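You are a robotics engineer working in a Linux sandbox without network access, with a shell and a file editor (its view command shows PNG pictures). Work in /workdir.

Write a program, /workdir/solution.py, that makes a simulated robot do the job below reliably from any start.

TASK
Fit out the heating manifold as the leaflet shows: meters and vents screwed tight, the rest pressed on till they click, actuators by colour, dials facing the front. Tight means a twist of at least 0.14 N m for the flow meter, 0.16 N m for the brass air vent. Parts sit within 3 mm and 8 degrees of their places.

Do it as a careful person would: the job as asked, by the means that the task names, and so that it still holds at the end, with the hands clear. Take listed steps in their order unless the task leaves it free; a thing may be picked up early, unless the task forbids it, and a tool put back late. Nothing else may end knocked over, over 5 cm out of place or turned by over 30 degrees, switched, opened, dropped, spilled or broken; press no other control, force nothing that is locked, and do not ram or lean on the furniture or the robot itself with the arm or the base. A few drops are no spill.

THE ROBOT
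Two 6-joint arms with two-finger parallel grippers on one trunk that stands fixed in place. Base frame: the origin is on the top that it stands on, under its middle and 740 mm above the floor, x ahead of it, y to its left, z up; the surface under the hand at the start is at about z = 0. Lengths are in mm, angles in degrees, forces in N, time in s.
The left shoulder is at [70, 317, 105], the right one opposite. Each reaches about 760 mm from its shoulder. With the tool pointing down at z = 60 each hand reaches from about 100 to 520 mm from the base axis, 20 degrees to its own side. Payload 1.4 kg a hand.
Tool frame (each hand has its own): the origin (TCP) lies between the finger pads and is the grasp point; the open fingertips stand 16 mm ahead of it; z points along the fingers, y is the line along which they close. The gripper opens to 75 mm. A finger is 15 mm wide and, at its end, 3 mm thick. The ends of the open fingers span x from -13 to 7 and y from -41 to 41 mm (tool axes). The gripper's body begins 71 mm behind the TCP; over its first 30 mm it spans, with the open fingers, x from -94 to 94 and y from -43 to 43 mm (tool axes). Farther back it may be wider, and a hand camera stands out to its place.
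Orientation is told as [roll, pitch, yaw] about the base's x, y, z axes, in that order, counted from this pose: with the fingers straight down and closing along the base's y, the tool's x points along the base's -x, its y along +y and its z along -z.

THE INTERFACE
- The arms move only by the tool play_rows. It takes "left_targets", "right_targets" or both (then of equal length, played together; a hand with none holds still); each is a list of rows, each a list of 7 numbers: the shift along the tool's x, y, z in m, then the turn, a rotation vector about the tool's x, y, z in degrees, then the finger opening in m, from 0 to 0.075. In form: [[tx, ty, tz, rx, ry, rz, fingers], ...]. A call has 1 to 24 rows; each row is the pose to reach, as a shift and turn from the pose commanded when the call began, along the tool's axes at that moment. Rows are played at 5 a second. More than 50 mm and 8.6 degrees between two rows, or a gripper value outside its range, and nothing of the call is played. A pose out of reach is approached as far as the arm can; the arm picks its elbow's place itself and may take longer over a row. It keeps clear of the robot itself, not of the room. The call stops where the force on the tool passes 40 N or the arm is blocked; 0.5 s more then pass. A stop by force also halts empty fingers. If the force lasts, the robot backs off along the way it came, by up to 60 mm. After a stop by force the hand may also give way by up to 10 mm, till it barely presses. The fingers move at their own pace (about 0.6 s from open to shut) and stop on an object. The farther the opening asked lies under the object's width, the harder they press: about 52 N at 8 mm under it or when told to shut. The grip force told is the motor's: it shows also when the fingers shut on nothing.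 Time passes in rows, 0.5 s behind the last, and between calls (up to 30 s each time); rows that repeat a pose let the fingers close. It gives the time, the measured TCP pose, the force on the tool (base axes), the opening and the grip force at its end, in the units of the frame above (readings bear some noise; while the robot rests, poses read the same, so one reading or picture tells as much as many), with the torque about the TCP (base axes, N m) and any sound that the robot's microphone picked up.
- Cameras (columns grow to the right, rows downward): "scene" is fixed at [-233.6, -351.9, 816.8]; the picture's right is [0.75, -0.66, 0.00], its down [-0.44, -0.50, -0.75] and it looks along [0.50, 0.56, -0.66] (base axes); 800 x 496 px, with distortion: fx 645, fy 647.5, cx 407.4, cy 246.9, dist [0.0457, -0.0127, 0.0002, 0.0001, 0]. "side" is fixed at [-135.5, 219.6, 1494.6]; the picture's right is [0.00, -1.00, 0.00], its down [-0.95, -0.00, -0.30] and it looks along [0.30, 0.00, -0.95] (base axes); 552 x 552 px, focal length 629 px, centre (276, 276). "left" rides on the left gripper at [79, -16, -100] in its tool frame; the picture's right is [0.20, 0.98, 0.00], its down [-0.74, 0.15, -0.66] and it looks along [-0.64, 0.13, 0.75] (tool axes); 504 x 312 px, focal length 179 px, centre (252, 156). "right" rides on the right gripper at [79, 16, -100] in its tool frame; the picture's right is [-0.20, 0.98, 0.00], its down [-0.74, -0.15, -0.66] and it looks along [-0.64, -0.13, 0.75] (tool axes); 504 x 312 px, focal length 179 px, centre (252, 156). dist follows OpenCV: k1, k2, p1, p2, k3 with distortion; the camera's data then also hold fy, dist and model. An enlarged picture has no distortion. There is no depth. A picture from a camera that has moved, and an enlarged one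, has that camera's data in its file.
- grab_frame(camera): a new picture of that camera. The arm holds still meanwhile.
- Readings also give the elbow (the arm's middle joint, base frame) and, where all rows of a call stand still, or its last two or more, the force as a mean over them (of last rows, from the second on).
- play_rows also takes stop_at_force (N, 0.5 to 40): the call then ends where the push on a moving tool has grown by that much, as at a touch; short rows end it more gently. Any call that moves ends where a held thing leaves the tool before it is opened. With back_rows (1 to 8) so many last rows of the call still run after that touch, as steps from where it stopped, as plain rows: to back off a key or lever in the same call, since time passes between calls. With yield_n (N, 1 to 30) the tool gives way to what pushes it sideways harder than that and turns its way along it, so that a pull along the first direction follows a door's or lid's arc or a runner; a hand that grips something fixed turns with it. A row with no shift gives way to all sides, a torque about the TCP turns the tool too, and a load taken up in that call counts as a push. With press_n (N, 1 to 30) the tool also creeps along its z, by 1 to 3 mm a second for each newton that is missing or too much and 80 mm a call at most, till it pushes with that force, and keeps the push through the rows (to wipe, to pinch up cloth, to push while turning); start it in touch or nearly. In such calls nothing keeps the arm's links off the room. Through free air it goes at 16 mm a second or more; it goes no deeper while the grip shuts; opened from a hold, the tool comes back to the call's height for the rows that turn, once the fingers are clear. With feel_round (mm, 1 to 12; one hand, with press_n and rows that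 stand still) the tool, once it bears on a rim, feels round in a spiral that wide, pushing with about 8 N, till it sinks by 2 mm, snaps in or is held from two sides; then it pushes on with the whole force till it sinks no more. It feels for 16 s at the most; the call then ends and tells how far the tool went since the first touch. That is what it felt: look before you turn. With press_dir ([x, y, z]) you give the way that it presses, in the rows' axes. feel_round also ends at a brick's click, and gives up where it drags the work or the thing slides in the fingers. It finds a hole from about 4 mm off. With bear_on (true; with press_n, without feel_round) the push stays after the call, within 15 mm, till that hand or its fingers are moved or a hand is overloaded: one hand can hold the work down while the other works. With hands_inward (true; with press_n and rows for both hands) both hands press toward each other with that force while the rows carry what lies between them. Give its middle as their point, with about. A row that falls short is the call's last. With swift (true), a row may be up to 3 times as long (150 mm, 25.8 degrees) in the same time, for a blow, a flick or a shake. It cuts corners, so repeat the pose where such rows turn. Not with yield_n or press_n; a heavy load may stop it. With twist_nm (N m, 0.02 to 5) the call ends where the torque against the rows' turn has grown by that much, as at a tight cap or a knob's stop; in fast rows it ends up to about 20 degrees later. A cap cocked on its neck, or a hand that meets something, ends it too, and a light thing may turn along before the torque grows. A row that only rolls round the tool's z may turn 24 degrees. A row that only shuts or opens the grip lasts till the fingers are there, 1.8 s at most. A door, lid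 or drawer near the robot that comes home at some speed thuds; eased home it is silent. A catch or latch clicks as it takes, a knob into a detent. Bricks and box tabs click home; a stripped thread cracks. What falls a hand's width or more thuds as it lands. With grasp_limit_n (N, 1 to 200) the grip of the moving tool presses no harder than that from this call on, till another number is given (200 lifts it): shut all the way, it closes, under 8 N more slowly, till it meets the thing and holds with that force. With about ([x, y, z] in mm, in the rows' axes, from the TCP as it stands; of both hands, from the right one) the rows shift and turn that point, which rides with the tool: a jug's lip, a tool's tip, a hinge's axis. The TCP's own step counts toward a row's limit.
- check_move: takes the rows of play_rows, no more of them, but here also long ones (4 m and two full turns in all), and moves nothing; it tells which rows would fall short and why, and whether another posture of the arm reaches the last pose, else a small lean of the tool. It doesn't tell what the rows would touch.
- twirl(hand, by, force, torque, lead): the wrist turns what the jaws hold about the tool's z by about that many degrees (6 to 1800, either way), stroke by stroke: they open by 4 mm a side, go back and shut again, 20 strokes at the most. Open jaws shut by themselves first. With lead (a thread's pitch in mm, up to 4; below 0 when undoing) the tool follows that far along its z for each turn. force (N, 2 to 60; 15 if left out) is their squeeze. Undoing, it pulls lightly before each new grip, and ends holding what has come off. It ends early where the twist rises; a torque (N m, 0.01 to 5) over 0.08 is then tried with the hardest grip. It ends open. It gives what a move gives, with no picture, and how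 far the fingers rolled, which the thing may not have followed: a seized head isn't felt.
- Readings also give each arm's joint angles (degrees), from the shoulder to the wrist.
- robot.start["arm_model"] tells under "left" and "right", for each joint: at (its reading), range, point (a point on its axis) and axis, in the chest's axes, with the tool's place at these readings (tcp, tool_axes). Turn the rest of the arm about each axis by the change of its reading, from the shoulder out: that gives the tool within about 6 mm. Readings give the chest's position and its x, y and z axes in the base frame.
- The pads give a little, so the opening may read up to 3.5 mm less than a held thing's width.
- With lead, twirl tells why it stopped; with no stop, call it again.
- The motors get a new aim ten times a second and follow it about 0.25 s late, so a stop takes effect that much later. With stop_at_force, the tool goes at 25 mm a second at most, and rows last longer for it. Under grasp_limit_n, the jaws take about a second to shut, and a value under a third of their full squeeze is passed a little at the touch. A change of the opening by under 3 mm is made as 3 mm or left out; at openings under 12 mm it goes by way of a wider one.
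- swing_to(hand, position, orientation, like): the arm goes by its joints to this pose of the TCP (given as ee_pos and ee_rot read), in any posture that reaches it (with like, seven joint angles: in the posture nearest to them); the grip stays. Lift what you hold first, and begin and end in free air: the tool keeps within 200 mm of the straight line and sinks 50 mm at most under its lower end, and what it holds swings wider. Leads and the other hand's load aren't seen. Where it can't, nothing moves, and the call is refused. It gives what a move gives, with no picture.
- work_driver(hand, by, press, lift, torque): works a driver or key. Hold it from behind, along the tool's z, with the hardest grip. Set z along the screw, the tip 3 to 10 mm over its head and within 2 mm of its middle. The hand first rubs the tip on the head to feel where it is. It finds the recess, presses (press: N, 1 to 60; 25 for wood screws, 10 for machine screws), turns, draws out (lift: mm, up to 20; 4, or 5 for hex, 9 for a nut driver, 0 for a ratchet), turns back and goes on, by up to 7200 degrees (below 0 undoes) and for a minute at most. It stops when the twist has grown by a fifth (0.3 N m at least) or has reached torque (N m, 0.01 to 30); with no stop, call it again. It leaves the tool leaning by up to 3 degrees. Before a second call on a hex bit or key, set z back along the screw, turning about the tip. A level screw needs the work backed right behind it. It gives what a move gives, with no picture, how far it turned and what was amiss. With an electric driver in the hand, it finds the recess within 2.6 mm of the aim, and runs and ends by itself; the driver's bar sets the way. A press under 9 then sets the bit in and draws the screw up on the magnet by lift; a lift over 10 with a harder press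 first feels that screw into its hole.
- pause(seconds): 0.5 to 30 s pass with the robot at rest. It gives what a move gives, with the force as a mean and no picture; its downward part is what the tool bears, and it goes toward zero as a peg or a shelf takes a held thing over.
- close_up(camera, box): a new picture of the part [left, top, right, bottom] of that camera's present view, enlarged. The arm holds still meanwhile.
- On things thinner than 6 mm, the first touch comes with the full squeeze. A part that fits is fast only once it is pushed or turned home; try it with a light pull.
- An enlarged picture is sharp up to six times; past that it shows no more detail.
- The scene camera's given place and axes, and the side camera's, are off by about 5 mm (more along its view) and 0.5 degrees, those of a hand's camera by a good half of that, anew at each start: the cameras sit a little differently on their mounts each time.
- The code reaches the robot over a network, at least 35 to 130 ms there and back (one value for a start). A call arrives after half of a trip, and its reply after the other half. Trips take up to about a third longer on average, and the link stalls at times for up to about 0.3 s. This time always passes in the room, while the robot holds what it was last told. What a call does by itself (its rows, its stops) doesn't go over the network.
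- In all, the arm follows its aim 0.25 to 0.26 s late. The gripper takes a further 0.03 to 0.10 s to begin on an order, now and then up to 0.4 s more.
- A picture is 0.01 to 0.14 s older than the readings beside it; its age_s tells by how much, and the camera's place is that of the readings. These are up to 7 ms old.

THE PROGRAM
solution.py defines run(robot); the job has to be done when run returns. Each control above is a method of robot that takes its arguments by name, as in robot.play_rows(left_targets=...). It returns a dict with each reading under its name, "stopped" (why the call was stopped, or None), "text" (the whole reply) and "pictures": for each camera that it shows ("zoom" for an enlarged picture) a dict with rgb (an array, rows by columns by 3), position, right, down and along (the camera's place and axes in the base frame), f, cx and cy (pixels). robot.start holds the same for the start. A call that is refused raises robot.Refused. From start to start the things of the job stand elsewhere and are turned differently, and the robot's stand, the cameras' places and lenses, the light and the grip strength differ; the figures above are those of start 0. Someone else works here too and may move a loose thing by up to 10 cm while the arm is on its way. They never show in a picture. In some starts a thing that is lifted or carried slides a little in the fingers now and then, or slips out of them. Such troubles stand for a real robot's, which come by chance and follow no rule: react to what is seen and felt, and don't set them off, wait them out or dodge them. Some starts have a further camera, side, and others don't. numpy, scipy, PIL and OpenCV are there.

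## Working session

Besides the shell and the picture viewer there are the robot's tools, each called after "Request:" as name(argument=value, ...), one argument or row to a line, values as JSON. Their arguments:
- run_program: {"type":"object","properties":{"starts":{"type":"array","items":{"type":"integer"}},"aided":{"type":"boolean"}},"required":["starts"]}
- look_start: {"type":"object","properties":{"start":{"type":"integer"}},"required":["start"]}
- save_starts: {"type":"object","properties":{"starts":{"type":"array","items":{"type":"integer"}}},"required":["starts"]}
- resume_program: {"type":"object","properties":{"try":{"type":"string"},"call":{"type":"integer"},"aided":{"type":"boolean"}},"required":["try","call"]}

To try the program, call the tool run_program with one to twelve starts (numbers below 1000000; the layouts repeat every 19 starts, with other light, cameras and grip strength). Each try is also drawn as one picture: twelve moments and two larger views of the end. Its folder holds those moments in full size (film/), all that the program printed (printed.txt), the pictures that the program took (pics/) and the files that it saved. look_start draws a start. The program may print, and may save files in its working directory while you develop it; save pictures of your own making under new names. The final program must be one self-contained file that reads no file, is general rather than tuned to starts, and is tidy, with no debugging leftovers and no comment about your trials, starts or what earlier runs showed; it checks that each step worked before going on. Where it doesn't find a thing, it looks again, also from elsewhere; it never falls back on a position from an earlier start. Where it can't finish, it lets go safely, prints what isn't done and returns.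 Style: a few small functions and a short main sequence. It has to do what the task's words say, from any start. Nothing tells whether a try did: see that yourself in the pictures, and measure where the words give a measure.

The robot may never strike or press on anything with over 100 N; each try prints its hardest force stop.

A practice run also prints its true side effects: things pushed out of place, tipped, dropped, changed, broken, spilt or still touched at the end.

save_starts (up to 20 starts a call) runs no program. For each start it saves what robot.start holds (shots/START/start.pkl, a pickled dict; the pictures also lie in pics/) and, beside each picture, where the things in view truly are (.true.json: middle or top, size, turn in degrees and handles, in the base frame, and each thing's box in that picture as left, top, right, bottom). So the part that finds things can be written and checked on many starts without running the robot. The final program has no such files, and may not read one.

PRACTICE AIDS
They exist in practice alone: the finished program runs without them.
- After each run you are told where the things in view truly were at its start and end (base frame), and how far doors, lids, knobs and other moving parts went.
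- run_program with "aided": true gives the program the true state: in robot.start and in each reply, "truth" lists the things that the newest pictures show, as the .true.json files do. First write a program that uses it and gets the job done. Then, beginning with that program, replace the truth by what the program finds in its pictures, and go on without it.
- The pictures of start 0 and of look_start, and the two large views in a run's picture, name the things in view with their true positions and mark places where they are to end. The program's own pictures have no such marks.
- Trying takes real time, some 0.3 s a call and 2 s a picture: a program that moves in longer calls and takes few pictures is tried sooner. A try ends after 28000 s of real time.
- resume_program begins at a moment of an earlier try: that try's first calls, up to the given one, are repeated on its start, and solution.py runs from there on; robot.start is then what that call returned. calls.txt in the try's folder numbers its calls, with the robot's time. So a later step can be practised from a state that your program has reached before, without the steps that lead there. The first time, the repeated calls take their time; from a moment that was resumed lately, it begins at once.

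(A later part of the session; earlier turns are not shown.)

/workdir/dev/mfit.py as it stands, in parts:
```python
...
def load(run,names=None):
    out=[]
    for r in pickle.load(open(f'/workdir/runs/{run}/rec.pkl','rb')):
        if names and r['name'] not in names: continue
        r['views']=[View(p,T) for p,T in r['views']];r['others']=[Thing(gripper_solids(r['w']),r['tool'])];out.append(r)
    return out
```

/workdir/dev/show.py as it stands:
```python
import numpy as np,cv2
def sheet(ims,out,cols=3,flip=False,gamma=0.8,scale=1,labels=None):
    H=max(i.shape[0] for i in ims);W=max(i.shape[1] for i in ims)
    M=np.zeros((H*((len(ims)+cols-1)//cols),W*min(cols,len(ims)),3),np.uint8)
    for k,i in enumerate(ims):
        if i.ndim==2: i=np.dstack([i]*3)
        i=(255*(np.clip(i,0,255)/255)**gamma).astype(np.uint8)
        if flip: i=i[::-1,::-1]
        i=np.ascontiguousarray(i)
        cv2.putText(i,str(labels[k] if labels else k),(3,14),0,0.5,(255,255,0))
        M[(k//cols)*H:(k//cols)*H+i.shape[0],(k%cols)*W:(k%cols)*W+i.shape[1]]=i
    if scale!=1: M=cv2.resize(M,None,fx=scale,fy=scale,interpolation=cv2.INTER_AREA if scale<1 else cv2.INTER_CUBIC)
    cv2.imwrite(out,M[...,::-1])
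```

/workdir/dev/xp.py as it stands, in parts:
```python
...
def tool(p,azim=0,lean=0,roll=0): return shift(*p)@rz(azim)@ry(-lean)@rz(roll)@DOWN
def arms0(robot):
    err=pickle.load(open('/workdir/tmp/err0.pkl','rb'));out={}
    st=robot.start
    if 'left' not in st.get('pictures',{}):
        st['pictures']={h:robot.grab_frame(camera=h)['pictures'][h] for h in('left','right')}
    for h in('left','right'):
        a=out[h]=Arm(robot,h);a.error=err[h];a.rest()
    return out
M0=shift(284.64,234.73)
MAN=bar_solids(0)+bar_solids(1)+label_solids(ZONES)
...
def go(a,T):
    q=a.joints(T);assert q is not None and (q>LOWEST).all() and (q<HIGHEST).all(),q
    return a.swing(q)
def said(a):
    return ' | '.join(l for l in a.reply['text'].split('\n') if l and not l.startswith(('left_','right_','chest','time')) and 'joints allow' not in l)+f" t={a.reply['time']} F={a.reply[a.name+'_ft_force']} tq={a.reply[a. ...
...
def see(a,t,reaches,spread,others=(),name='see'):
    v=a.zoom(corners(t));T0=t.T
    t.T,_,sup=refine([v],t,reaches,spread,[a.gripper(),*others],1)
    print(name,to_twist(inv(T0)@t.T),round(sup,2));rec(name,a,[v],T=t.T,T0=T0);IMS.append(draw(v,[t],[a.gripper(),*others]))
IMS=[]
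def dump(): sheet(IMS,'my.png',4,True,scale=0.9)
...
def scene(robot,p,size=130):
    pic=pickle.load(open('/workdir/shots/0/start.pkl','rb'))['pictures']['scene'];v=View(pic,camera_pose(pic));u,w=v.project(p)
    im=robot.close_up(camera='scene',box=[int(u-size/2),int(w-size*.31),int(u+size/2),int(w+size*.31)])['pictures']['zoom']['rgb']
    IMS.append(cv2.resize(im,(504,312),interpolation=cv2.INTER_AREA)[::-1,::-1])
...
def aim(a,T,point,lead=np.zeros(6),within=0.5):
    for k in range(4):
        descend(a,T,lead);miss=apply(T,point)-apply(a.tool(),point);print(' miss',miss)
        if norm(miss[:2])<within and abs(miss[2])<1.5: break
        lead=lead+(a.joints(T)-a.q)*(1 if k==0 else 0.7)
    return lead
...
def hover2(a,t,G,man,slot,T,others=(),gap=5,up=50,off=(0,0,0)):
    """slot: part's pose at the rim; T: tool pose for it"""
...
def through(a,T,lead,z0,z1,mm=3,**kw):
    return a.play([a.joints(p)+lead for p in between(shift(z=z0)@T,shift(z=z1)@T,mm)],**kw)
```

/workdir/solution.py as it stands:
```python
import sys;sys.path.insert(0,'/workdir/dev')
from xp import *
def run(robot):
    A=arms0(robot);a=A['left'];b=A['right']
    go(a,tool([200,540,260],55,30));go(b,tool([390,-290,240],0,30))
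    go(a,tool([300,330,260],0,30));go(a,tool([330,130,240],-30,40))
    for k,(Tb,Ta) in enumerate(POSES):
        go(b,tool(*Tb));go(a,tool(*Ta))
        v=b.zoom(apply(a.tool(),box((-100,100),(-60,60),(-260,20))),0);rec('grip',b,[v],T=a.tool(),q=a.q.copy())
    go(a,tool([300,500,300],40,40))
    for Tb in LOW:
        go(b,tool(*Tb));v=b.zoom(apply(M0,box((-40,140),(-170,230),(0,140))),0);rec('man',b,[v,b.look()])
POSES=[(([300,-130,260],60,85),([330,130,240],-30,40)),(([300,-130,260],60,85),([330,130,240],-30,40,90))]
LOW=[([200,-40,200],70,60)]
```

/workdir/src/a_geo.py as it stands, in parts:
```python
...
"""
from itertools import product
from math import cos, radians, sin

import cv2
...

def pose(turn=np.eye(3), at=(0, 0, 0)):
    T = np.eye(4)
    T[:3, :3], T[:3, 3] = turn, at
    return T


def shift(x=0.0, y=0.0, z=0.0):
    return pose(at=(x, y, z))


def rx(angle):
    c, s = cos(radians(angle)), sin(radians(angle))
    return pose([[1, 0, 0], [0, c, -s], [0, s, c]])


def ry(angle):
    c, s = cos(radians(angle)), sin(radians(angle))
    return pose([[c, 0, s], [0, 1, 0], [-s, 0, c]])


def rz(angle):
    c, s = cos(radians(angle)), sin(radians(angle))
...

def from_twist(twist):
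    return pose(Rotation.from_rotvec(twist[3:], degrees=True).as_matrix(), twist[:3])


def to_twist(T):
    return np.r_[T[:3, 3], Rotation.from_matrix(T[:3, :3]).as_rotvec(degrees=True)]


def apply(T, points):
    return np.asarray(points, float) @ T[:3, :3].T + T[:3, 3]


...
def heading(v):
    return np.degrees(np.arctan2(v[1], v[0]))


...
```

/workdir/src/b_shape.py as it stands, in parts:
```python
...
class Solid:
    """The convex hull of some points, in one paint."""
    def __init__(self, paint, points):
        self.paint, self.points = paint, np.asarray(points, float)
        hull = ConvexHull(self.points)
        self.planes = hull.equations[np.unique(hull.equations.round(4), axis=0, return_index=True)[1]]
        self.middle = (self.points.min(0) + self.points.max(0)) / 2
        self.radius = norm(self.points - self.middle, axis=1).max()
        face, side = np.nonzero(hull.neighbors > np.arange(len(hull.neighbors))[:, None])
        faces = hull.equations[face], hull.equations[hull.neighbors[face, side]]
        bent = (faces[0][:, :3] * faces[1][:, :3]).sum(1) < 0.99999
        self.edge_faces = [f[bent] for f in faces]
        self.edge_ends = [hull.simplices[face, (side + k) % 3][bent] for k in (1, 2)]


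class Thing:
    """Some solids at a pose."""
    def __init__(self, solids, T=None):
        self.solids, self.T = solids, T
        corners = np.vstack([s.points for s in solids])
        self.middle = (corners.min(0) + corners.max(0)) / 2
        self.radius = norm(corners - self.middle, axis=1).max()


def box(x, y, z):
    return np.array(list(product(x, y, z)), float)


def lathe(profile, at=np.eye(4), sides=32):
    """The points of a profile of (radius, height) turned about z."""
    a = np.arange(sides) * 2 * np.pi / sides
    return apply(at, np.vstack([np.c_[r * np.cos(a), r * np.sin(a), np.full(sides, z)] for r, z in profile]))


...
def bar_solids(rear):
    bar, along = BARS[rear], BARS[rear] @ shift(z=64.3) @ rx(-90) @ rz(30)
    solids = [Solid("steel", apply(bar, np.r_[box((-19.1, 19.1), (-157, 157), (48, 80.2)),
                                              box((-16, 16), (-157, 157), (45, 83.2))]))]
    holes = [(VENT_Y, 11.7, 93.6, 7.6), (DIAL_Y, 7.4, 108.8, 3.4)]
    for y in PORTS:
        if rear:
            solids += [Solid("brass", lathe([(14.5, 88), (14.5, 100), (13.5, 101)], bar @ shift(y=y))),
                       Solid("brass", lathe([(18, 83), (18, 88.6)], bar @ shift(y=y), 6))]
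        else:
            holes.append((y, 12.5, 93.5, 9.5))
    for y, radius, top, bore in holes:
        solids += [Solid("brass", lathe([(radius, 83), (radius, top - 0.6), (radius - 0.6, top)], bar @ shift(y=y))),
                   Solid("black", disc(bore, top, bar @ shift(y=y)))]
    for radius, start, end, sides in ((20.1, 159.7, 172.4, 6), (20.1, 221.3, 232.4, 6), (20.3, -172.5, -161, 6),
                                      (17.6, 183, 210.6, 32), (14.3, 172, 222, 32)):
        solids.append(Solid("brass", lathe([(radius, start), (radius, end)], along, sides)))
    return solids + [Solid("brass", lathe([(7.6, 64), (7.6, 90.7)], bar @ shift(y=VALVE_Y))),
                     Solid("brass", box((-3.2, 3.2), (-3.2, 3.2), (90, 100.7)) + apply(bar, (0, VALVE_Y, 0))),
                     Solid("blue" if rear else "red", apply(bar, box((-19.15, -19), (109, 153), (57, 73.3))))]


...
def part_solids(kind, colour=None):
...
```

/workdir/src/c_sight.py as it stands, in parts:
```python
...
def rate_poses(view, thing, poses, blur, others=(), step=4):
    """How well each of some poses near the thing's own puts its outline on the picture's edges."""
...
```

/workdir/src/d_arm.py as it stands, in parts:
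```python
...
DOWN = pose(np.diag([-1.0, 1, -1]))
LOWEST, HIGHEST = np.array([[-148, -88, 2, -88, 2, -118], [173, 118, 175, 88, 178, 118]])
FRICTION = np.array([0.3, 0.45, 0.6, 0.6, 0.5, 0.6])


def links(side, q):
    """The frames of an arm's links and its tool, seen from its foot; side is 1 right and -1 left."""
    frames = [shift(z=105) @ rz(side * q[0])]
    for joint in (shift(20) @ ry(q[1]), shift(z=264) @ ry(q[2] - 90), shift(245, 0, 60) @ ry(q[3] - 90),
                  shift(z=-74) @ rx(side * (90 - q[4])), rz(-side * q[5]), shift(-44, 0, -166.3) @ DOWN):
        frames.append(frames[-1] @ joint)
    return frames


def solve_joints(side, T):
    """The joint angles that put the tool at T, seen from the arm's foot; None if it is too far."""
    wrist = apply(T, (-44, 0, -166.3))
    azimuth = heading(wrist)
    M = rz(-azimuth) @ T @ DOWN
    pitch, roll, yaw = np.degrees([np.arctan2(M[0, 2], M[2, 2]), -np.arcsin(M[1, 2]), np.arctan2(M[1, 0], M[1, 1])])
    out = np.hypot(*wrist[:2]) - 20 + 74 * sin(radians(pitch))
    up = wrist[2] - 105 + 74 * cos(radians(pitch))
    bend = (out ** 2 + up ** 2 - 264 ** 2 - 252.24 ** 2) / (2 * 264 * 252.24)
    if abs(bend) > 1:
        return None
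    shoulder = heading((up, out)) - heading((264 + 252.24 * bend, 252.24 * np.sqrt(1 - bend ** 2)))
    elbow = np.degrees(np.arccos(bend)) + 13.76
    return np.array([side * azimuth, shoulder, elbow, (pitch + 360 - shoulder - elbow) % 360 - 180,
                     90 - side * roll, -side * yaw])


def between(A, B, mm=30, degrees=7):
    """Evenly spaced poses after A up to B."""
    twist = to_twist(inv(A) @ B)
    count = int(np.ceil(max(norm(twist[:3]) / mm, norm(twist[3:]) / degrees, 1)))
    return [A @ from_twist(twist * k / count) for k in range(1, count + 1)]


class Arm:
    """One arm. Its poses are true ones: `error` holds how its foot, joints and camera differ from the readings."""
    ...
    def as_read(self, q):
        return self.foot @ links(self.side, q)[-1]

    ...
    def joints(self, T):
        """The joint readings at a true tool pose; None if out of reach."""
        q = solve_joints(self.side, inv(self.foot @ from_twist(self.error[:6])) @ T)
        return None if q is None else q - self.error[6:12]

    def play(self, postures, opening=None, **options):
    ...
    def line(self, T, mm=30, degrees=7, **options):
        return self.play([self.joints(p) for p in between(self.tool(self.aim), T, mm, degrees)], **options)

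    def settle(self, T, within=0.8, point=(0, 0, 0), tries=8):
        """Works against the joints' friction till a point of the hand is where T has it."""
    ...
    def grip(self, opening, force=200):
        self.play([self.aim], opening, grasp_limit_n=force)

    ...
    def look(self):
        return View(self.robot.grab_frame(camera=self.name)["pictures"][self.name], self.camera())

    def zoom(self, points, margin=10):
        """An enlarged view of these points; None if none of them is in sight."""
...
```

View /workdir/tmp/a.png

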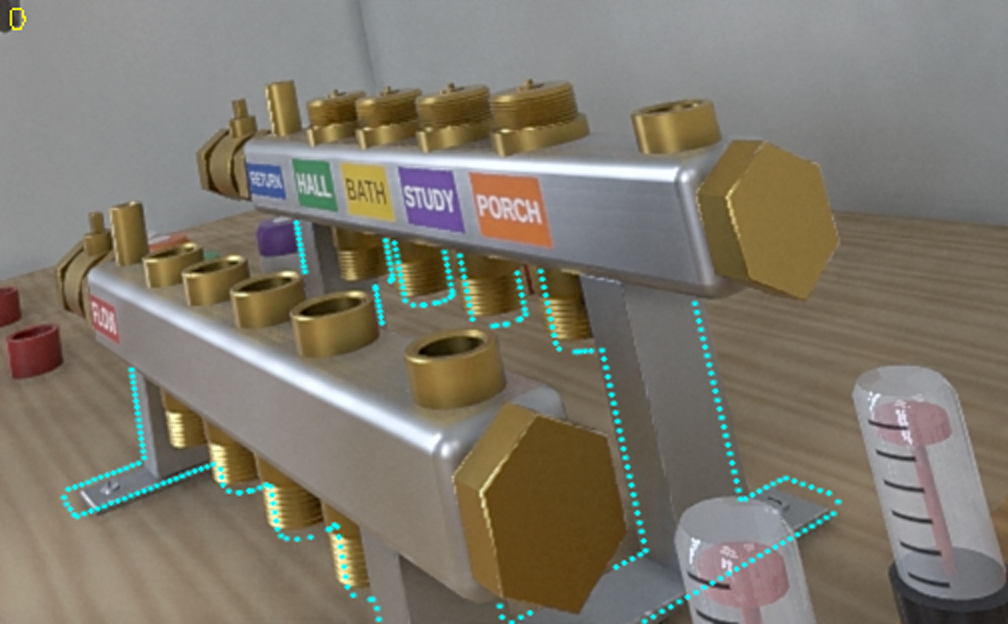

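```bash
cd /workdir; for r in 017 018 019 020; do echo "== $r"; tail -1 runs/${r}_start0/calls.txt; done; cat runs/020_start0/solution.py; cat runs/018_start0/solution.py; cut -c1-200 runs/018_start0/printed.txt; cat runs/018_start0/calls.txt | tr '\n' ';'
```

```text
== 017
26 25.3 s play_rows
== 018
26 25.3 s play_rows
== 019
51 41.0 s close_up
== 020
60 58.5 s close_up
import sys;sys.path.insert(0,'/workdir/dev')
from xp import *
lie=lambda x,y,yaw:shift(x,y,7.3)@rz(yaw)@ry(90)@rz(180)@shift(z=-51)
def find(a,d,x0,y0,w0):
    d.T=lie(x0,y0,w0);v=a.look()
    P=np.array([lie(x0+x,y0+y,w0+w) for x in range(-12,13,2) for y in range(-12,13,2) for w in range(-20,21,4)])
    d.T=P[rate_poses(v,d,P,2).argmax()]
    see(a,d,[4,3,2,1,0.7],[2,4,4,5,.3,.3],name='dial')
def run(robot):
    A=arms0(robot);a=A['right'];man=Thing(MAN,M0);b=A['left']
    try:
        go(a,tool([350,-280,230],0,30));go(a,tool([230,-100,200],50,30));go(a,tool([163,20,100],110,0))
        d=Thing(part_solids('dial'));find(a,d,163,20,72)
        c=apply(d.T,(0,0,51));T=tool([c[0],c[1],20],110,0)
        a.line(shift(z=12)@T,opening=62);a.settle(shift(z=12)@T,1.5);a.line(T,6);a.grip(0);a.line(shift(z=40)@T)
        T=tool([170,130,20],0,0);go(a,shift(z=40)@T);a.line(T,10);a.grip(62);a.line(shift(z=80)@T);go(a,tool([230,-100,200],50,30));go(a,tool([350,-280,230],0,30))
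        a=b;go(a,tool([200,540,260],55,30));go(a,tool([220,250,260],-20,30));go(a,tool([160,140,100],-38,0));find(a,d,170,130,-38)
        c=apply(d.T,(0,0,17));az=heading(d.T[:3,2])
        T=shift(*c)@rz(az)@ry(15)@DOWN@shift(-1,0,-12)
        go(a,shift(z=40)@T);a.line(shift(z=12)@T,opening=30);a.settle(shift(z=12)@T,1.5);a.line(T,6);a.settle(T,1)
        see(a,d,[2,1,0.7],[1,2,2,3,.3,.3],name='open')
        a.grip(0);G=inv(a.tool())@d.T;print(said(a),G[:3,3])
        a.line(shift(z=60)@T,15);d.T=a.tool()@G;see(a,d,[2,1,0.7],[.7,2,2,3,.4,2],name='held');G=inv(a.tool())@d.T
        go(a,tool([220,200,200],-30,30));go(a,tool([270,340,200],10,75))
        slot=shift(0,136.8,108.8)
        T=M0@slot@rz(10+180)@inv(G)
        a.line(shift(z=12)@T)
        vs=[a.zoom(apply(man.T@slot,box((-50,90),(-70,70),(-20,20))),0),a.look()];T0=man.T;d.T=a.tool()@G
        man.T,_,sup=refine(vs,man,[8,5,3,2,1,0.7],[6,6,6,.4,.4,.4],[a.gripper(),d],2);print('man',apply(man.T,slot[:3,3])-apply(T0,slot[:3,3]),sup)
        IMS.append(draw(vs[0],[man],[a.gripper(),d],2));rec('man',a,vs,T=man.T)
        see(a,d,[2,1,0.7],[.7,1,1,2,.4,2],[man],'hover');G=inv(a.tool())@d.T
        S=man.T@slot@rz(190);T=S@inv(G);rel=lambda:to_twist(inv(S)@a.tool()@G)
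        a.settle(shift(z=5)@T,0.7,G[:3,3]);print(rel())
        for k in range(6):
            a.line(shift(z=-3)@a.tool(a.aim));print(said(a),rel())
        IMS.append(a.zoom(corners(d)).rgb);scene(robot,S[:3,3]+[0,0,20])
        a.grip(30);a.line(a.tool(a.aim)@shift(z=-40));IMS.append(a.zoom(corners(d)).rgb);scene(robot,S[:3,3]+[0,0,20])
        pickle.dump((G,S),open('/workdir/tmp/G.pkl','wb'))
    finally: dump()
import sys;sys.path.insert(0,'/workdir/dev')
from xp import *
def run(robot):
    A=arms0(robot);a=A['right'];man=Thing(MAN,M0);b=A['left']
    try:
        go(a,tool([350,-280,230],0,30));go(a,tool([230,-100,200],50,30));go(a,tool([157,31,100],70,0))
        d=Thing(part_solids('dial'))
        lie=lambda x,y,yaw:shift(x,y,7.3)@rz(yaw)@ry(90)@rz(180)@shift(z=-51)
        d.T=lie(157,31,70);v=a.look()
        P=np.array([lie(157+x,31+y,70+w) for x in range(-20,21,2) for y in range(-20,21,2) for w in range(-20,21,4)])
        d.T=P[rate_poses(v,d,P,2).argmax()]
        see(a,d,[4,3,2,1,0.7],[2,4,4,5,.3,.3],name='dial');print(d.T)
        c=apply(d.T,(0,0,51));az=heading(d.T[:3,2])
        T=tool([c[0],c[1],0],az,-15)@shift(z=0);T=shift(z=19)@shift(*(-rz(az)[:3,0]*-1))@T
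        go(a,shift(z=40)@T);a.line(shift(z=12)@T,opening=62);a.settle(shift(z=12)@T,1.5);a.line(T,6);a.settle(T,1)
        see(a,d,[2,1,0.7],[1,2,2,3,.3,.3],name='open')
        a.grip(0);G=inv(a.tool())@d.T;print(said(a))
        a.line(shift(z=60)@T,15);d.T=a.tool()@G;see(a,d,[2,1,0.7],[.7,2,2,3,.4,.4],name='held');G=inv(a.tool())@d.T
        go(a,tool([200,80,240],70,75));go(a,tool([250,250,220],70,75))
        slot=shift(0,136.8,108.8)
        T=M0@slot@rz(70+180)@inv(G)
        a.line(shift(z=10)@T)
        vs=[a.zoom(apply(man.T@slot,box((-50,50),(-70,70),(-20,20))),0),a.look()];T0=man.T;d.T=a.tool()@G
        man.T,_,sup=refine(vs,man,[8,5,3,2,1,0.7],[6,6,6,.4,.4,.4],[a.gripper(),d],2);print('man',apply(man.T,slot[:3,3])-apply(T0,slot[:3,3]),sup)
        IMS.append(draw(vs[0],[man],[a.gripper(),d],2));rec('man',a,vs,T=man.T)
        see(a,d,[2,1,0.7],[.7,1,1,2,.4,.4],[man],'hover');G=inv(a.tool())@d.T
        S=man.T@slot@rz(250);T=S@inv(G);rel=lambda:to_twist(inv(S)@a.tool()@G)
        go(b,tool([200,540,260],55,30));b.swing(viewq(b,S[:3,3]+[0,0,25],lambda T,C:T[1,3]>430 and C[1,3]>430,(100,300)))
        a.settle(shift(z=3)@T,0.7,G[:3,3]);print(rel());IMS.append(b.zoom(apply(S,box((-20,20),(-20,20),(-10,70)))).rgb)
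        for k in range(11):
            a.line(shift(z=-3)@a.tool(a.aim));print(said(a),rel())
            if k in(3,10): IMS.append(b.zoom(apply(S,box((-20,20),(-20,20),(-10,70)))).rgb)
        pickle.dump((G,S),open('/workdir/tmp/G.pkl','wb'))
    finally: dump()
dial [-1.6  2.3  0.5  1.7 -0.1  0. ] 0.76
[[  0.    0.9   0.3 145.9]
 [  0.   -0.3   0.9 -29.2]
 [  1.   -0.   -0.    5.7]
 [  0.    0.    0.    1. ]]
open [ 1.1  0.8  0.8 -0.7 -0.1 -0. ] 0.81
 t=14.9 F=[-0.6, 0.5, -0.3] tq=[0.05, 0.0, 0.01] w=38.5 g=52.6
held [-0.1 -0.7 -0.3  0.7 -0.2 -0. ] 0.75
man [-1.9  1.   3.5] 0.9093369418132612
hover [-0.   0.  -0.  -0.  -0.1 -0. ] 0.75
Traceback (most recent call last):
  File "solution.py", line 28, in run
    go(b,tool([200,540,260],55,30));b.swing(viewq(b,S[:3,3]+[0,0,25],lambda T,C:T[1,3]>430 and C[1,3]>430,(100,300)))
                                    ~~~~~~~^^^^^^^^^^^^^^^^^^^^^^^^^^^^^^^^^^^^^^^^^^^^^^^^^^^^^^^^^^^^^^^^^^^^^^^^^^
  File "/workdir/src/d_arm.py", line 97, in swing
    poses = [self.as_read(p) for p in np.linspace(self.aim, q, 13)]
                                      ~~~~~~~~~~~^^^^^^^^^^^^^^^^^
TypeError: unsupported operand type(s) for -: 'NoneType' and 'float'
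1 0.8 s swing_to;2 1.5 s swing_to;3 2.9 s play_rows;4 4.9 s play_rows;5 6.5 s play_rows;6 6.5 s grab_frame;7 6.7 s close_up;8 7.7 s play_rows;9 9.0 s play_rows;10 9.8 s play_rows;11 10.6 s play_rows;12 11.5 s play_rows;13 12.3 s play_rows;14 13.1 s play_rows;15 13.8 s play_rows;16 13.9 s close_up;17 14.9 s play_rows;18 16.4 s play_rows;19 16.5 s close_up;20 19.5 s play_rows;21 21.1 s play_rows;22 22.6 s play_rows;23 22.7 s close_up;24 22.8 s grab_frame;25 23.0 s close_up;26 25.3 s play_rows;
```

```bash
cd /workdir; python3 - <<'E'
import re
s=open('src/a_geo.py').read()
a=s.index('def pose(');b=s.index('def from_twist')
s=s[:a]+'''def pose(turn=np.eye(3), at=(0, 0, 0)):
    T = np.zeros(np.broadcast_shapes(np.shape(turn)[:-2], np.shape(at)[:-1]) + (4, 4))
    T[..., :3, :3], T[..., :3, 3], T[..., 3, 3] = turn, at, 1
    return T


def shift(x=0.0, y=0.0, z=0.0):
    return pose(at=np.stack(np.broadcast_arrays(x, y, z), -1))


def rotation(axis, angle):
    T, i, j = np.tile(np.eye(4), np.shape(angle) + (1, 1)), (axis + 1) % 3, (axis + 2) % 3
    c, s = np.cos(np.radians(angle)), np.sin(np.radians(angle))
    T[..., i, i], T[..., i, j], T[..., j, i], T[..., j, j] = c, -s, s, c
    return T


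rx, ry, rz = (partial(rotation, axis) for axis in range(3))


'''+s[b:]
s=s.replace('''    return np.asarray(points, float) @ T[:3, :3].T + T[:3, 3]
''','''    turned = np.asarray(points, float) @ np.swapaxes(T[..., :3, :3], -1, -2)
    return turned + (T[..., None, :3, 3] if np.ndim(points) > 1 else T[..., :3, 3])
''').replace('from itertools import product\nfrom math import cos, radians, sin\n','from functools import partial\nfrom itertools import product\n')
s+='''

def grid(*axes):
    """Every combination of some values, as one array for each axis."""
    return np.array(list(product(*axes)), float).T
'''
open('src/a_geo.py','w').write(s)

s=open('src/b_shape.py').read()
s=s.replace('''        self.middle = (self.points.min(0) + self.points.max(0)) / 2
        self.radius = norm(self.points - self.middle, axis=1).max()
''','''        self.low, self.high = self.points.min(0), self.points.max(0)
        self.middle = (self.low + self.high) / 2
        self.radius = norm(self.points - self.middle, axis=1).max()
''')
s=s.replace('''        corners = np.vstack([s.points for s in solids])
        self.middle = (corners.min(0) + corners.max(0)) / 2
        self.radius = norm(corners - self.middle, axis=1).max()
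''','''        self.points = np.vstack([s.points for s in solids])
        self.middle = (self.points.min(0) + self.points.max(0)) / 2
        self.radius = norm(self.points - self.middle, axis=1).max()

    def centre(self):
        return apply(self.T, self.middle)

    def corners(self):
        return apply(self.T, self.points)


def clearance(things, balls, most=15.0):
    """How far each ball (x, y, z, radius) keeps from the things."""
    flat = balls.reshape(-1, 4)
    gaps = np.full(len(flat), most)
    for thing in things:
        near = np.nonzero(norm(flat[:, :3] - thing.centre(), axis=1) - flat[:, 3] < thing.radius + most)[0]
        if len(near):
            local, reach = apply(inv(thing.T), flat[near, :3]), flat[near, 3:] + most
            low, high = local - reach, local + reach
            for solid in thing.solids:
                k = np.nonzero(((high > solid.low) & (low < solid.high)).all(1))[0]
                if len(k):
                    gap = (local[k] @ solid.planes[:, :3].T + solid.planes[:, 3]).max(1) - flat[near[k], 3]
                    gaps[near[k]] = np.minimum(gaps[near[k]], gap)
    return gaps.reshape(balls.shape[:-1])


def balls_at(T, balls):
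    points = apply(T, balls[:, :3])
    return np.concatenate([points, np.broadcast_to(balls[:, 3:], points[..., :1].shape)], -1)
''')
s=s.replace('''    return solids + [Solid("brass", lathe([(7.6, 64)''','''    for y in (-108, 108):
        solids += [Solid("steel", apply(bar, box((-16, 16), (y - 8, y + 8), (-bar[2, 3], 46)))),
                   Solid("steel", apply(bar, box((-45, 45), (y - 13, y + 13), (-bar[2, 3], 6 - bar[2, 3]))))]
    solids.append(Solid("steel", apply(bar, box((-10, 10), (-85, 85), (19, 46)))))
    return solids + [Solid("brass", lathe([(7.6, 64)''')
s+='''

FINGER = ((14.5, -5, 3), (10, -9, 5), (5, -13, 7), (0, -17, 9), (-6, -23, 11), (-13, -32, 14), (-22, -46, 18),
          (-33, -72, 22), (-44, -92, 27), (-58, -92, 27))
HAND = np.array([(x, y, -62, 16) for x in (-84, -58, -32, -7) for y in (-36, -12, 12, 36)]
                + [(-44, 0, z, 33) for z in (-95, -120, -145, -170)] + [(x, 0, -100, 14) for x in (0, 18, 36, 54)], float)


def finger_balls(opening):
    """Balls that fill the fingers; FINGER lists height, rear edge and thickness."""
    balls = []
    for (z, rear, thick), side in product(FINGER, (-1, 1)):
        r = thick / 2
        for x in np.linspace(7 - r, min(rear + r, 7 - r), int((7 - rear) / (r + 1)) + 1):
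            balls.append((x, side * (opening / 2 + r), z, r))
    return np.array(balls)
'''
open('src/b_shape.py','w').write(s)

s=open('src/d_arm.py').read()
a=s.index('def links(');b=s.index('def between')
s=s[:a]+'''def links(side, q):
    """The frames of an arm's links and its tool, seen from its foot; side is 1 right and -1 left."""
    q = np.moveaxis(q, -1, 0)
    frames = [shift(z=105) @ rz(side * q[0])]
    for joint in (shift(20) @ ry(q[1]), shift(z=264) @ ry(q[2] - 90), shift(245, 0, 60) @ ry(q[3] - 90),
                  shift(z=-74) @ rx(side * (90 - q[4])), rz(-side * q[5]), shift(-44, 0, -166.3) @ DOWN):
        frames.append(frames[-1] @ joint)
    return frames


def solve_joints(side, T):
    """The joint angles that put the tool at T, seen from the arm's foot; NaN where it is too far."""
    x, y, z = np.moveaxis(apply(T, (-44, 0, -166.3)), -1, 0)
    azimuth = np.arctan2(y, x)
    M = rz(-np.degrees(azimuth)) @ T @ DOWN
    pitch, roll, yaw = (np.arctan2(M[..., 0, 2], M[..., 2, 2]), np.arcsin(np.clip(M[..., 1, 2], -1, 1)),
                        np.arctan2(M[..., 1, 0], M[..., 1, 1]))
    out, up = np.hypot(x, y) - 20 + 74 * np.sin(pitch), z - 105 + 74 * np.cos(pitch)
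    bend = (out ** 2 + up ** 2 - 264 ** 2 - 252.24 ** 2) / (2 * 264 * 252.24)
    bend = np.arccos(np.where(abs(bend) < 1, bend, np.nan))
    shoulder = np.arctan2(out, up) - np.arctan2(252.24 * np.sin(bend), 264 + 252.24 * np.cos(bend))
    elbow = bend + np.radians(13.76)
    wrist = (pitch - shoulder - elbow) % (2 * np.pi) - np.pi
    return np.degrees(np.stack([side * azimuth, shoulder, elbow, wrist, np.pi / 2 + side * roll, -side * yaw], -1))


def reserve(q):
    """How far a posture keeps from the joints' limits."""
    return np.nan_to_num(np.minimum(q - LOWEST, HIGHEST - q).min(-1), nan=-99)


'''+s[b:]
s=s.replace('''; None if out of reach."""
        q = solve_joints(self.side, inv(self.foot @ from_twist(self.error[:6])) @ T)
        return None if q is None else q - self.error[6:12]
''','''."""
        return solve_joints(self.side, inv(self.foot @ from_twist(self.error[:6])) @ T) - self.error[6:12]

    def balls(self, q, opening):
        """Balls that fill the hand, its camera, the wrist and the forearm in some postures."""
        frames = [self.foot @ from_twist(self.error[:6]) @ F for F in links(self.side, q + self.error[6:12])]
        hand = np.r_[finger_balls(opening), HAND, [(*self.mount[:3, 3], 19)]]
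        return np.concatenate([balls_at(frames[6], hand), balls_at(frames[3], WRIST), balls_at(frames[2], FOREARM)], -2)
''')
s=s.replace("FRICTION = np.array([0.3, 0.45, 0.6, 0.6, 0.5, 0.6])","""FRICTION = np.array([0.3, 0.45, 0.6, 0.6, 0.5, 0.6])
WRIST = np.array([(0, 0, 0, 48), (55, 0, -74, 38)], float)
FOREARM = np.array([(x, 0, 55, 42) for x in (0, 50, 100, 150, 200)], float)""")
open('src/d_arm.py','w').write(s)
s=open('dev/xp.py').read()
s=s.replace("assert q is not None and (q>LOWEST).all() and (q<HIGHEST).all(),q","assert reserve(q)>0,q")
s+='''
TABLE=Thing([Solid('table',box((-100,800),(-1200,1200),(-50,0)))],np.eye(4))
def offline():
    class R: start=pickle.load(open('/workdir/shots/0/start.pkl','rb'))
    E=pickle.load(open('/workdir/tmp/err0.pkl','rb'));A={h:Arm(R,h) for h in E}
    for h in E:A[h].error=E[h]
    return A
def chk(a,T,opening,things,ups=(0,20,50)):
    q=a.joints(shift(z=np.array(ups,float))@T)
    return round(reserve(q).min()),(round(clearance([TABLE,*things],a.balls(q,opening)).min(),1) if reserve(q).min()>-99 else None)
'''
open('dev/xp.py','w').write(s)
E
cat > tmp/t1.py <<'E'
import sys;sys.path.insert(0,'/workdir/dev')
from xp import *
import time
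A=offline();a=A['left'];man=Thing(MAN,M0)
print(a.q,a.joints(a.tool()))
t=time.time();print(chk(a,tool([272,581,14],50,30),55,[man],(0,)),a.balls(a.q,50).shape,time.time()-t)
for az in (0,25,50,75,100): print(az,[chk(a,tool([272,581,14],az,l),55,[man]) for l in (-10,0,10,20,30,40)])
print('dial');
for az in (-30,0,30,60): print(az,[chk(a,tool([284.6,371.5,135],az,l),55,[man]) for l in (20,30,45,60,75)])
print('green moved')
for az in (-90,-60,-30,0,30,60,90,120): print(az,[chk(a,tool([376,407,38],az,l),55,[man],(0,)) for l in (-45,-35,-25,20,40,55)])
E
python3 tmp/t1.py
```

```text
[-58.9   2.1  96.   82.6  89.6 -58.3] [-58.9   2.1  96.   82.6  89.6 -58.3]
(52, np.float64(-2.8)) (146, 4) 0.0015773773193359375
0 [(5, np.float64(-2.4)), (14, np.float64(-2.0)), (23, np.float64(-2.7)), (31, np.float64(-3.0)), (39, np.float64(-2.8)), (47, np.float64(-2.1))]
25 [(0, np.float64(-2.4)), (13, np.float64(-2.0)), (25, np.float64(-2.7)), (38, np.float64(-3.0)), (50, np.float64(-2.8)), (44, np.float64(-2.1))]
50 [(-2, np.float64(-2.4)), (13, np.float64(-2.0)), (26, np.float64(-2.7)), (40, np.float64(-3.0)), (52, np.float64(-2.8)), (40, np.float64(-2.1))]
75 [(0, np.float64(-2.4)), (13, np.float64(-2.0)), (26, np.float64(-2.7)), (38, np.float64(-10.5)), (50, np.float64(-9.4)), (44, np.float64(-7.8))]
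100 [(5, np.float64(-2.4)), (14, np.float64(-2.0)), (23, np.float64(-2.7)), (31, np.float64(-8.9)), (39, np.float64(-12.0)), (48, np.float64(-10.9))]
dial
-30 [(6, np.float64(15.0)), (12, np.float64(15.0)), (20, np.float64(15.0)), (27, np.float64(15.0)), (18, np.float64(15.0))]
0 [(12, np.float64(15.0)), (21, np.float64(15.0)), (35, np.float64(15.0)), (27, np.float64(15.0)), (13, np.float64(15.0))]
30 [(12, np.float64(15.0)), (21, np.float64(15.0)), (36, np.float64(15.0)), (27, np.float64(15.0)), (13, np.float64(15.0))]
60 [(7, np.float64(15.0)), (13, np.float64(15.0)), (21, np.float64(15.0)), (30, np.float64(15.0)), (15, np.float64(5.6))]
green moved
-90 [(34, np.float64(-47.0)), (32, np.float64(-45.3)), (28, np.float64(-50.4)), (6, np.float64(-23.3)), (-8, np.float64(-33.3)), (-21, np.float64(-28.8))]
-60 [(0, np.float64(-20.0)), (7, np.float64(-20.8)), (13, np.float64(-22.0)), (27, np.float64(-28.1)), (27, np.float64(-25.6)), (17, np.float64(-24.0))]
-30 [(-27, np.float64(-10.6)), (-14, np.float64(-13.3)), (-3, np.float64(-22.0)), (38, np.float64(-29.9)), (53, np.float64(-25.6)), (43, np.float64(-19.4))]
0 [(-99, None), (-33, np.float64(-2.6)), (-14, np.float64(-0.9)), (45, np.float64(-27.1)), (43, np.float64(-27.1)), (28, np.float64(-29.0))]
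30 [(-99, None), (-36, np.float64(-6.6)), (-15, np.float64(-14.4)), (46, np.float64(-28.1)), (42, np.float64(-30.1)), (27, np.float64(-30.6))]
60 [(-32, np.float64(-6.9)), (-18, np.float64(-11.9)), (-6, np.float64(-18.3)), (40, np.float64(-25.2)), (51, np.float64(-23.6)), (39, np.float64(-30.6))]
90 [(-4, np.float64(-15.9)), (3, np.float64(-16.8)), (10, np.float64(-16.7)), (29, np.float64(-23.9)), (32, np.float64(-32.1)), (28, np.float64(-27.9))]
120 [(28, np.float64(-8.0)), (29, np.float64(-14.8)), (29, np.float64(-19.6)), (13, np.float64(-22.1)), (0, np.float64(-21.0)), (-14, np.float64(-27.6))]
```

```bash
cd /workdir; cat >> dev/xp.py <<'E'
lie=lambda x,y,yaw:shift(x,y,7.3)@rz(yaw)@ry(90)@rz(180)@shift(z=-51)
def find(a,d,x0,y0,w0):
    d.T=lie(x0,y0,w0);v=a.look()
    P=np.array([lie(x0+x,y0+y,w0+w) for x in range(-12,13,2) for y in range(-12,13,2) for w in range(-20,21,4)])
    d.T=P[rate_poses(v,d,P,2).argmax()]
    see(a,d,[4,3,2,1,0.7],[2,4,4,5,.3,.3],name='dial')
E
cat > solution.py <<'E'
import sys;sys.path.insert(0,'/workdir/dev')
from xp import *
def run(robot):
    A=arms0(robot);a=A['right'];man=Thing(MAN,M0);b=A['left']
    try:
        go(a,tool([350,-280,230],0,30));go(a,tool([230,-100,200],50,30));go(a,tool([163,20,100],110,0))
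        d=Thing(part_solids('dial'));find(a,d,163,20,72)
        c=apply(d.T,(0,0,51));T=tool([c[0],c[1],20],110,0)
        a.line(shift(z=12)@T,opening=62);a.settle(shift(z=12)@T,1.5);a.line(T,6);a.grip(0);a.line(shift(z=40)@T)
        T=tool([170,130,20],0,0);go(a,shift(z=40)@T);a.line(T,10);a.grip(62);a.line(shift(z=80)@T);go(a,tool([230,-100,200],50,30));go(a,tool([350,-280,230],0,30))
        a=b;go(a,tool([200,540,260],55,30));go(a,tool([220,250,260],-20,30));go(a,tool([160,140,100],-38,0));find(a,d,170,130,-38)
        c=apply(d.T,(0,0,51));az=heading(d.T[:3,2])
        T=shift(*c)@rz(az)@ry(15)@DOWN@shift(1,0,-11.5)
        go(a,shift(z=40)@T);a.line(shift(z=30)@T,opening=60);lead=aim(a,shift(z=15)@T,(0,0,0),within=1);through(a,T,lead,15,0)
        see(a,d,[2,1,0.7],[1,2,2,3,.3,.3],name='open')
        a.grip(0);G=inv(a.tool())@d.T;print(said(a),G[:3,3])
        a.line(shift(z=60)@T,15);d.T=a.tool()@G;see(a,d,[2,1,0.7],[.7,2,2,3,.4,2],name='held');G=inv(a.tool())@d.T
        go(a,tool([220,200,200],-30,30));go(a,tool([270,340,200],10,75))
        slot=shift(0,136.8,108.8);T=M0@slot@rz(190)@inv(G)
        T,G,lead=hover2(a,d,G,man,slot,T,gap=5,up=30)
        S=T@G;rel=lambda:to_twist(inv(S)@a.tool()@G);print(rel())
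        through(a,T,lead,5,-12,2);print(said(a),rel());scene(robot,S[:3,3]+[0,0,20],80);IMS.append(a.zoom(corners(d)).rgb)
        through(a,T,lead,-12,-24,2);print(said(a),rel());scene(robot,S[:3,3]+[0,0,20],80);IMS.append(a.zoom(corners(d)).rgb)
        pickle.dump((G,S),open('/workdir/tmp/G.pkl','wb'))
    finally: dump()
E
```

```text
(no output)
```

Request:
run_program(
  starts=[0],
)

```text
start 0: the program ran to its end; ended at 63 s after 60 calls; force stops 1, the hardest at 41 N; side effects: none; picture: runs/025_start0/film.png
truly, at the start (base frame, mm): flow meter middle [274.0, -5.0, 53.0], turned -79.0 degrees; flow meter middle [287.0, -70.0, 53.0], turned -79.0 degrees; flow meter middle [299.0, -134.0, 53.0], turned -79.0 degrees; flow meter middle [336.0, 7.0, 53.0], turned -79.0 degrees; red locking collar middle [272.0, 581.0, 11.0], turned 39.0 degrees; red locking collar middle [69.0, 483.0, 11.0], turned -146.0 degrees; red locking collar middle [278.0, 741.0, 11.0], turned 90.0 degrees; red locking collar middle [521.0, 413.0, 11.0], turned 2.0 degrees; brass air vent middle [349.0, -57.0, 52.0], turned -79.0 degrees; brass air vent middle [362.0, -122.0, 52.0], turned -79.0 degrees; green actuator middle [354.0, 503.0, 26.0], turned -101.0 degrees; yellow actuator middle [382.0, 718.0, 21.0], turned 117.0 degrees; purple actuator middle [436.0, 539.0, 26.0], turned -75.0 degrees; orange actuator middle [365.0, 592.0, 26.0], turned -108.0 degrees; red valve handle middle [143.0, 505.0, 9.0], turned -176.0 degrees; blue valve handle middle [621.0, 540.0, 9.0], turned 140.0 degrees
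truly, at the end (base frame, mm): flow meter middle [274.0, -5.0, 53.0], turned -79.0 degrees; flow meter middle [287.0, -70.0, 53.0], turned -79.0 degrees; flow meter middle [299.0, -134.0, 53.0], turned -79.0 degrees; flow meter middle [336.0, 7.0, 53.0], turned -79.0 degrees; red locking collar middle [272.0, 581.0, 11.0], turned 39.0 degrees; red locking collar middle [69.0, 483.0, 11.0], turned -146.0 degrees; red locking collar middle [278.0, 741.0, 11.0], turned 90.0 degrees; red locking collar middle [521.0, 413.0, 11.0], turned 2.0 degrees; brass air vent middle [349.0, -57.0, 52.0], turned -79.0 degrees; brass air vent middle [362.0, -122.0, 52.0], turned -79.0 degrees; green actuator middle [354.0, 503.0, 26.0], turned -101.0 degrees; yellow actuator middle [382.0, 718.0, 21.0], turned 117.0 degrees; purple actuator middle [436.0, 539.0, 26.0], turned -75.0 degrees; orange actuator middle [365.0, 592.0, 26.0], turned -108.0 degrees; red valve handle middle [143.0, 505.0, 9.0], turned -176.0 degrees; blue valve handle middle [621.0, 540.0, 9.0], turned 140.0 degrees
dial [-1.1  2.2  0.   0.8 -0.   0. ] 0.68
dial [ 0.2  0.7 -0.3  0.8  0.  -0. ] 0.0
 miss [ -0.2   0.2 -12.9]
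 miss [-2.  -0.4 -9.6]
 miss [-2.  -0.5 -9.8]
 miss [-0.5 -2.4 -8.4]
open [ 0.  -0.1  0.2 -0.2 -0.  -0. ] 0.0
stops so far: 1, the hardest at 41 N t=45.0 F=[0.9, 0.4, 0.0] tq=[0.01, -0.03, 0.0] w=0.0 g=40.6 [39.  -4.  47.6]
held [-0.   0.2  0.1  0.5 -0.  -0.1] 0.0
man [-2.9  0.2 -0.5 -0.6  0.3 -0.2] 0.91 [-1.8  1.3 -1.9]
hover [-0.   0.1  0.   0.1  0.   0. ] 0.0
 miss [ -8.4   6.6 -22.4]
 miss [ -8.4   6.6 -22.2]
 miss [ -8.3   6.6 -22.1]
 miss [ -8.3   6.5 -22.2]
[-6.8  8.1 27.2  1.1  0.6  0.3]
left hand out of reach, approached as far as the arm can: row 1 (row 1: the arm would meet the robot's body; short by 16.0 mm and 1.0 degrees) | stops so far: 1, the hardest at 41 N t=61.3 F=[0.0, -1.0, 0.3] tq=[-0.01, -0.05, 0.05] w=0.0 g=40.3 [-6.9  8.1 27.1  1.1  0.6  0.4]
left hand out of reach, approached as far as the arm can: row 2 (row 2: the arm would meet the robot's body; short by 5.0 mm and 0.0 degrees) | stops so far: 1, the hardest at 41 N t=62.4 F=[1.8, -0.4, 1.1] tq=[0.01, -0.04, 0.04] w=0.0 g=40.2 [-6.8  8.1 27.   1.1  0.5  0.4]
```

View /workdir/runs/025_start0/my.png

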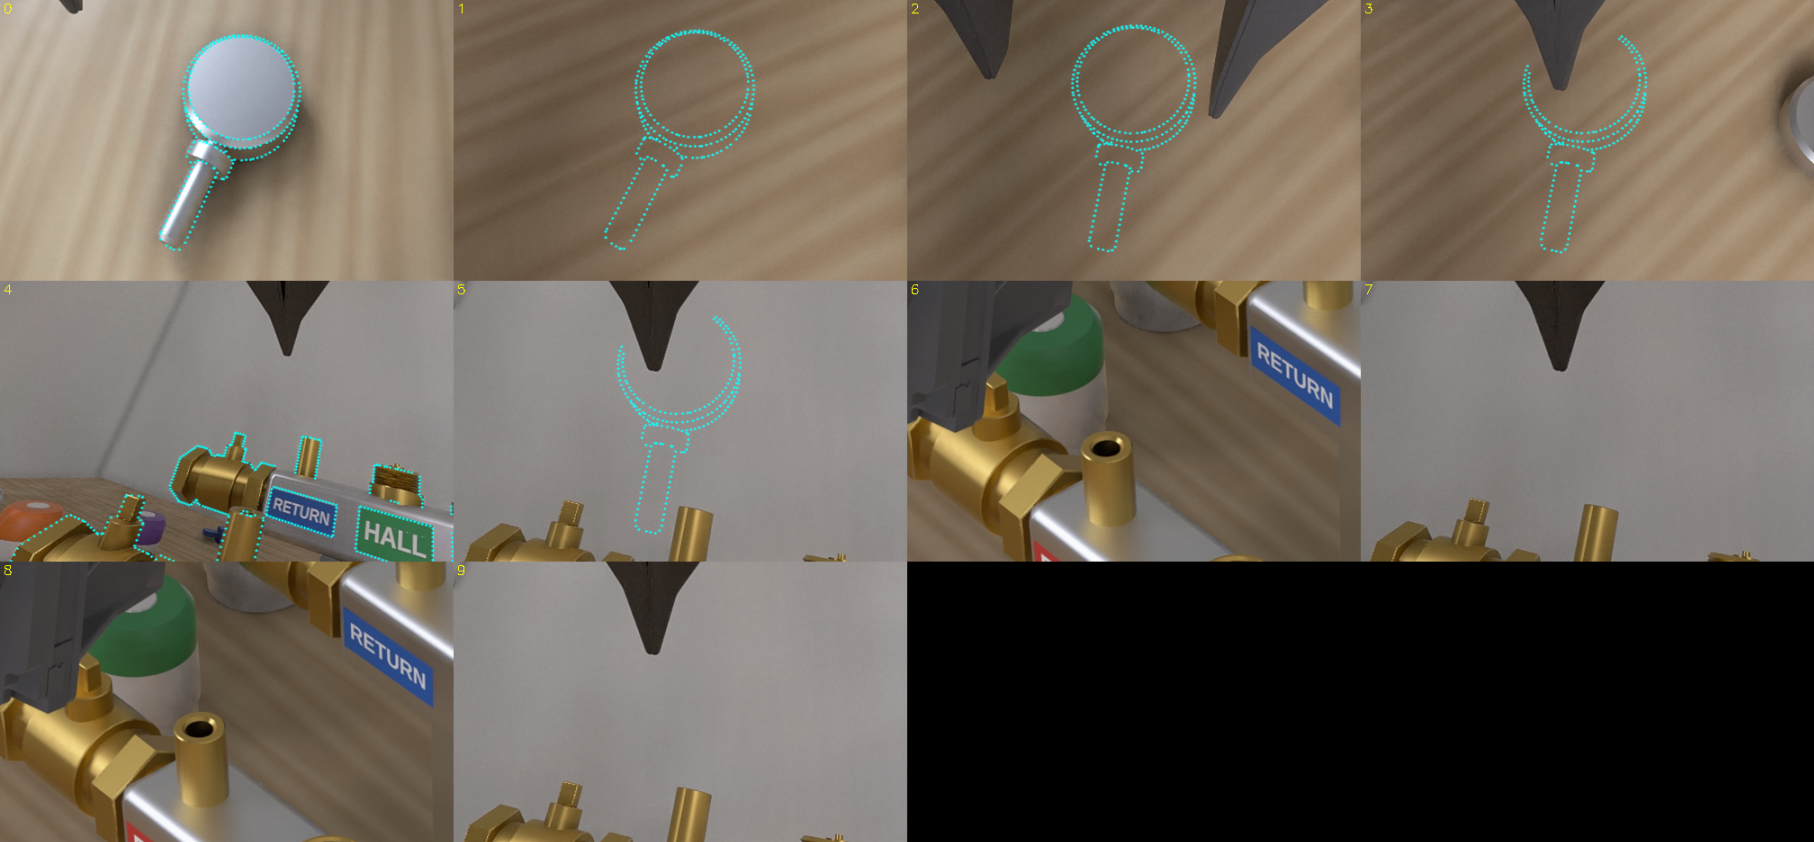

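```bash
cd /workdir; cut -c1-220 runs/020_start0/printed.txt | head -8; cat runs/025_start0/calls.txt | tr '\n' ';' | cut -c1-900
```

```text
dial [-1.1  2.  -0.   0.7 -0.   0.1] 0.68
dial [-0.6 -1.  -0.3 -1.2 -0.1  0. ] 0.83
open [-1.3 -1.4  0.4 -0.7 -0.3 -0. ] 0.81
 t=40.6 F=[0.9, -1.1, 1.4] tq=[-0.06, -0.03, 0.0] w=12.8 g=52.2 [12.9  0.8 18.8]
held [-0.2 -0.3 -0.2 -0.2 -0.1 -0.2] 0.64
man [-1.7  1.8 -1.1] 0.838737949167397
hover [ 0.1  0.  -0.2 -0.1 -0.  -0.2] 0.83
[-0.2  0.5  5.1  0.2 -0.3 -0.1]
1 0.8 s swing_to;2 1.5 s swing_to;3 2.9 s play_rows;4 4.9 s play_rows;5 7.2 s play_rows;6 7.3 s grab_frame;7 7.5 s close_up;8 8.7 s play_rows;9 9.4 s play_rows;10 10.4 s play_rows;11 11.6 s play_rows;12 12.6 s play_rows;13 16.0 s play_rows;14 17.6 s play_rows;15 18.8 s play_rows;16 19.9 s play_rows;17 22.1 s play_rows;18 24.1 s play_rows;19 26.4 s play_rows;20 29.0 s play_rows;21 30.6 s play_rows;22 30.7 s grab_frame;23 30.8 s close_up;24 32.0 s play_rows;25 32.8 s play_rows;26 33.8 s play_rows;27 35.1 s play_rows;28 36.3 s play_rows;29 37.6 s play_rows;30 38.6 s play_rows;31 40.0 s play_rows;32 41.0 s play_rows;33 42.3 s play_rows;34 43.7 s play_rows;35 43.8 s close_up;36 45.0 s play_rows;37 46.1 s play_rows;38 46.2 s close_up;39 48.2 s play_rows;40 50.4 s play_rows;41 51.1 s play_rows;42 51.9 s play_rows;43 52.9 s play_rows;44 52.9 s close_up;45 53.0 s grab_frame;46 53.1 s close_up;47 
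```

```bash
cd /workdir; cat > solution.py <<'E'
import sys;sys.path.insert(0,'/workdir/dev')
from xp import *
def run(robot):
    A=arms0(robot);a=A['left'];b=A['right'];go(b,tool([350,-280,230],0,30));go(a,tool([200,540,260],55,30));go(a,tool([300,330,260],0,40))
    rng=np.random.default_rng(1);out=[]
    while len(out)<700:
        r,h=rng.uniform(80,330),rng.uniform(-110,110)
        T=tool([60+r*np.cos(np.radians(h)),300+r*np.sin(np.radians(h)),rng.uniform(20,200)],h+rng.uniform(-1,1)*rng.choice([50,110]),rng.uniform(-25,80))
        q=a.joints(T)
        if reserve(q)<2 or clearance([TABLE],a.balls(q,50)).min()<0: continue
        mid=np.r_[q[0],a.aim[1:]]
        path=np.r_[np.linspace(a.aim,mid,4)[1:],np.linspace(mid,q,6)[1:]]
        start=inv(a.as_read(a.aim))
        rows=[[*t[:3]/1000,*t[3:],0.05] for t in (to_twist(start@a.as_read(p)) for p in path)]
        try: txt=robot.check_move(left_targets=rows)['text']
        except robot.Refused as e: txt='REF '+str(e)
        out.append((q,T,txt))
    pickle.dump(out,open('out.pkl','wb'))
    for o in out[:6]: print(o[0],o[2][:300])
E
```

```text
(no output)
```

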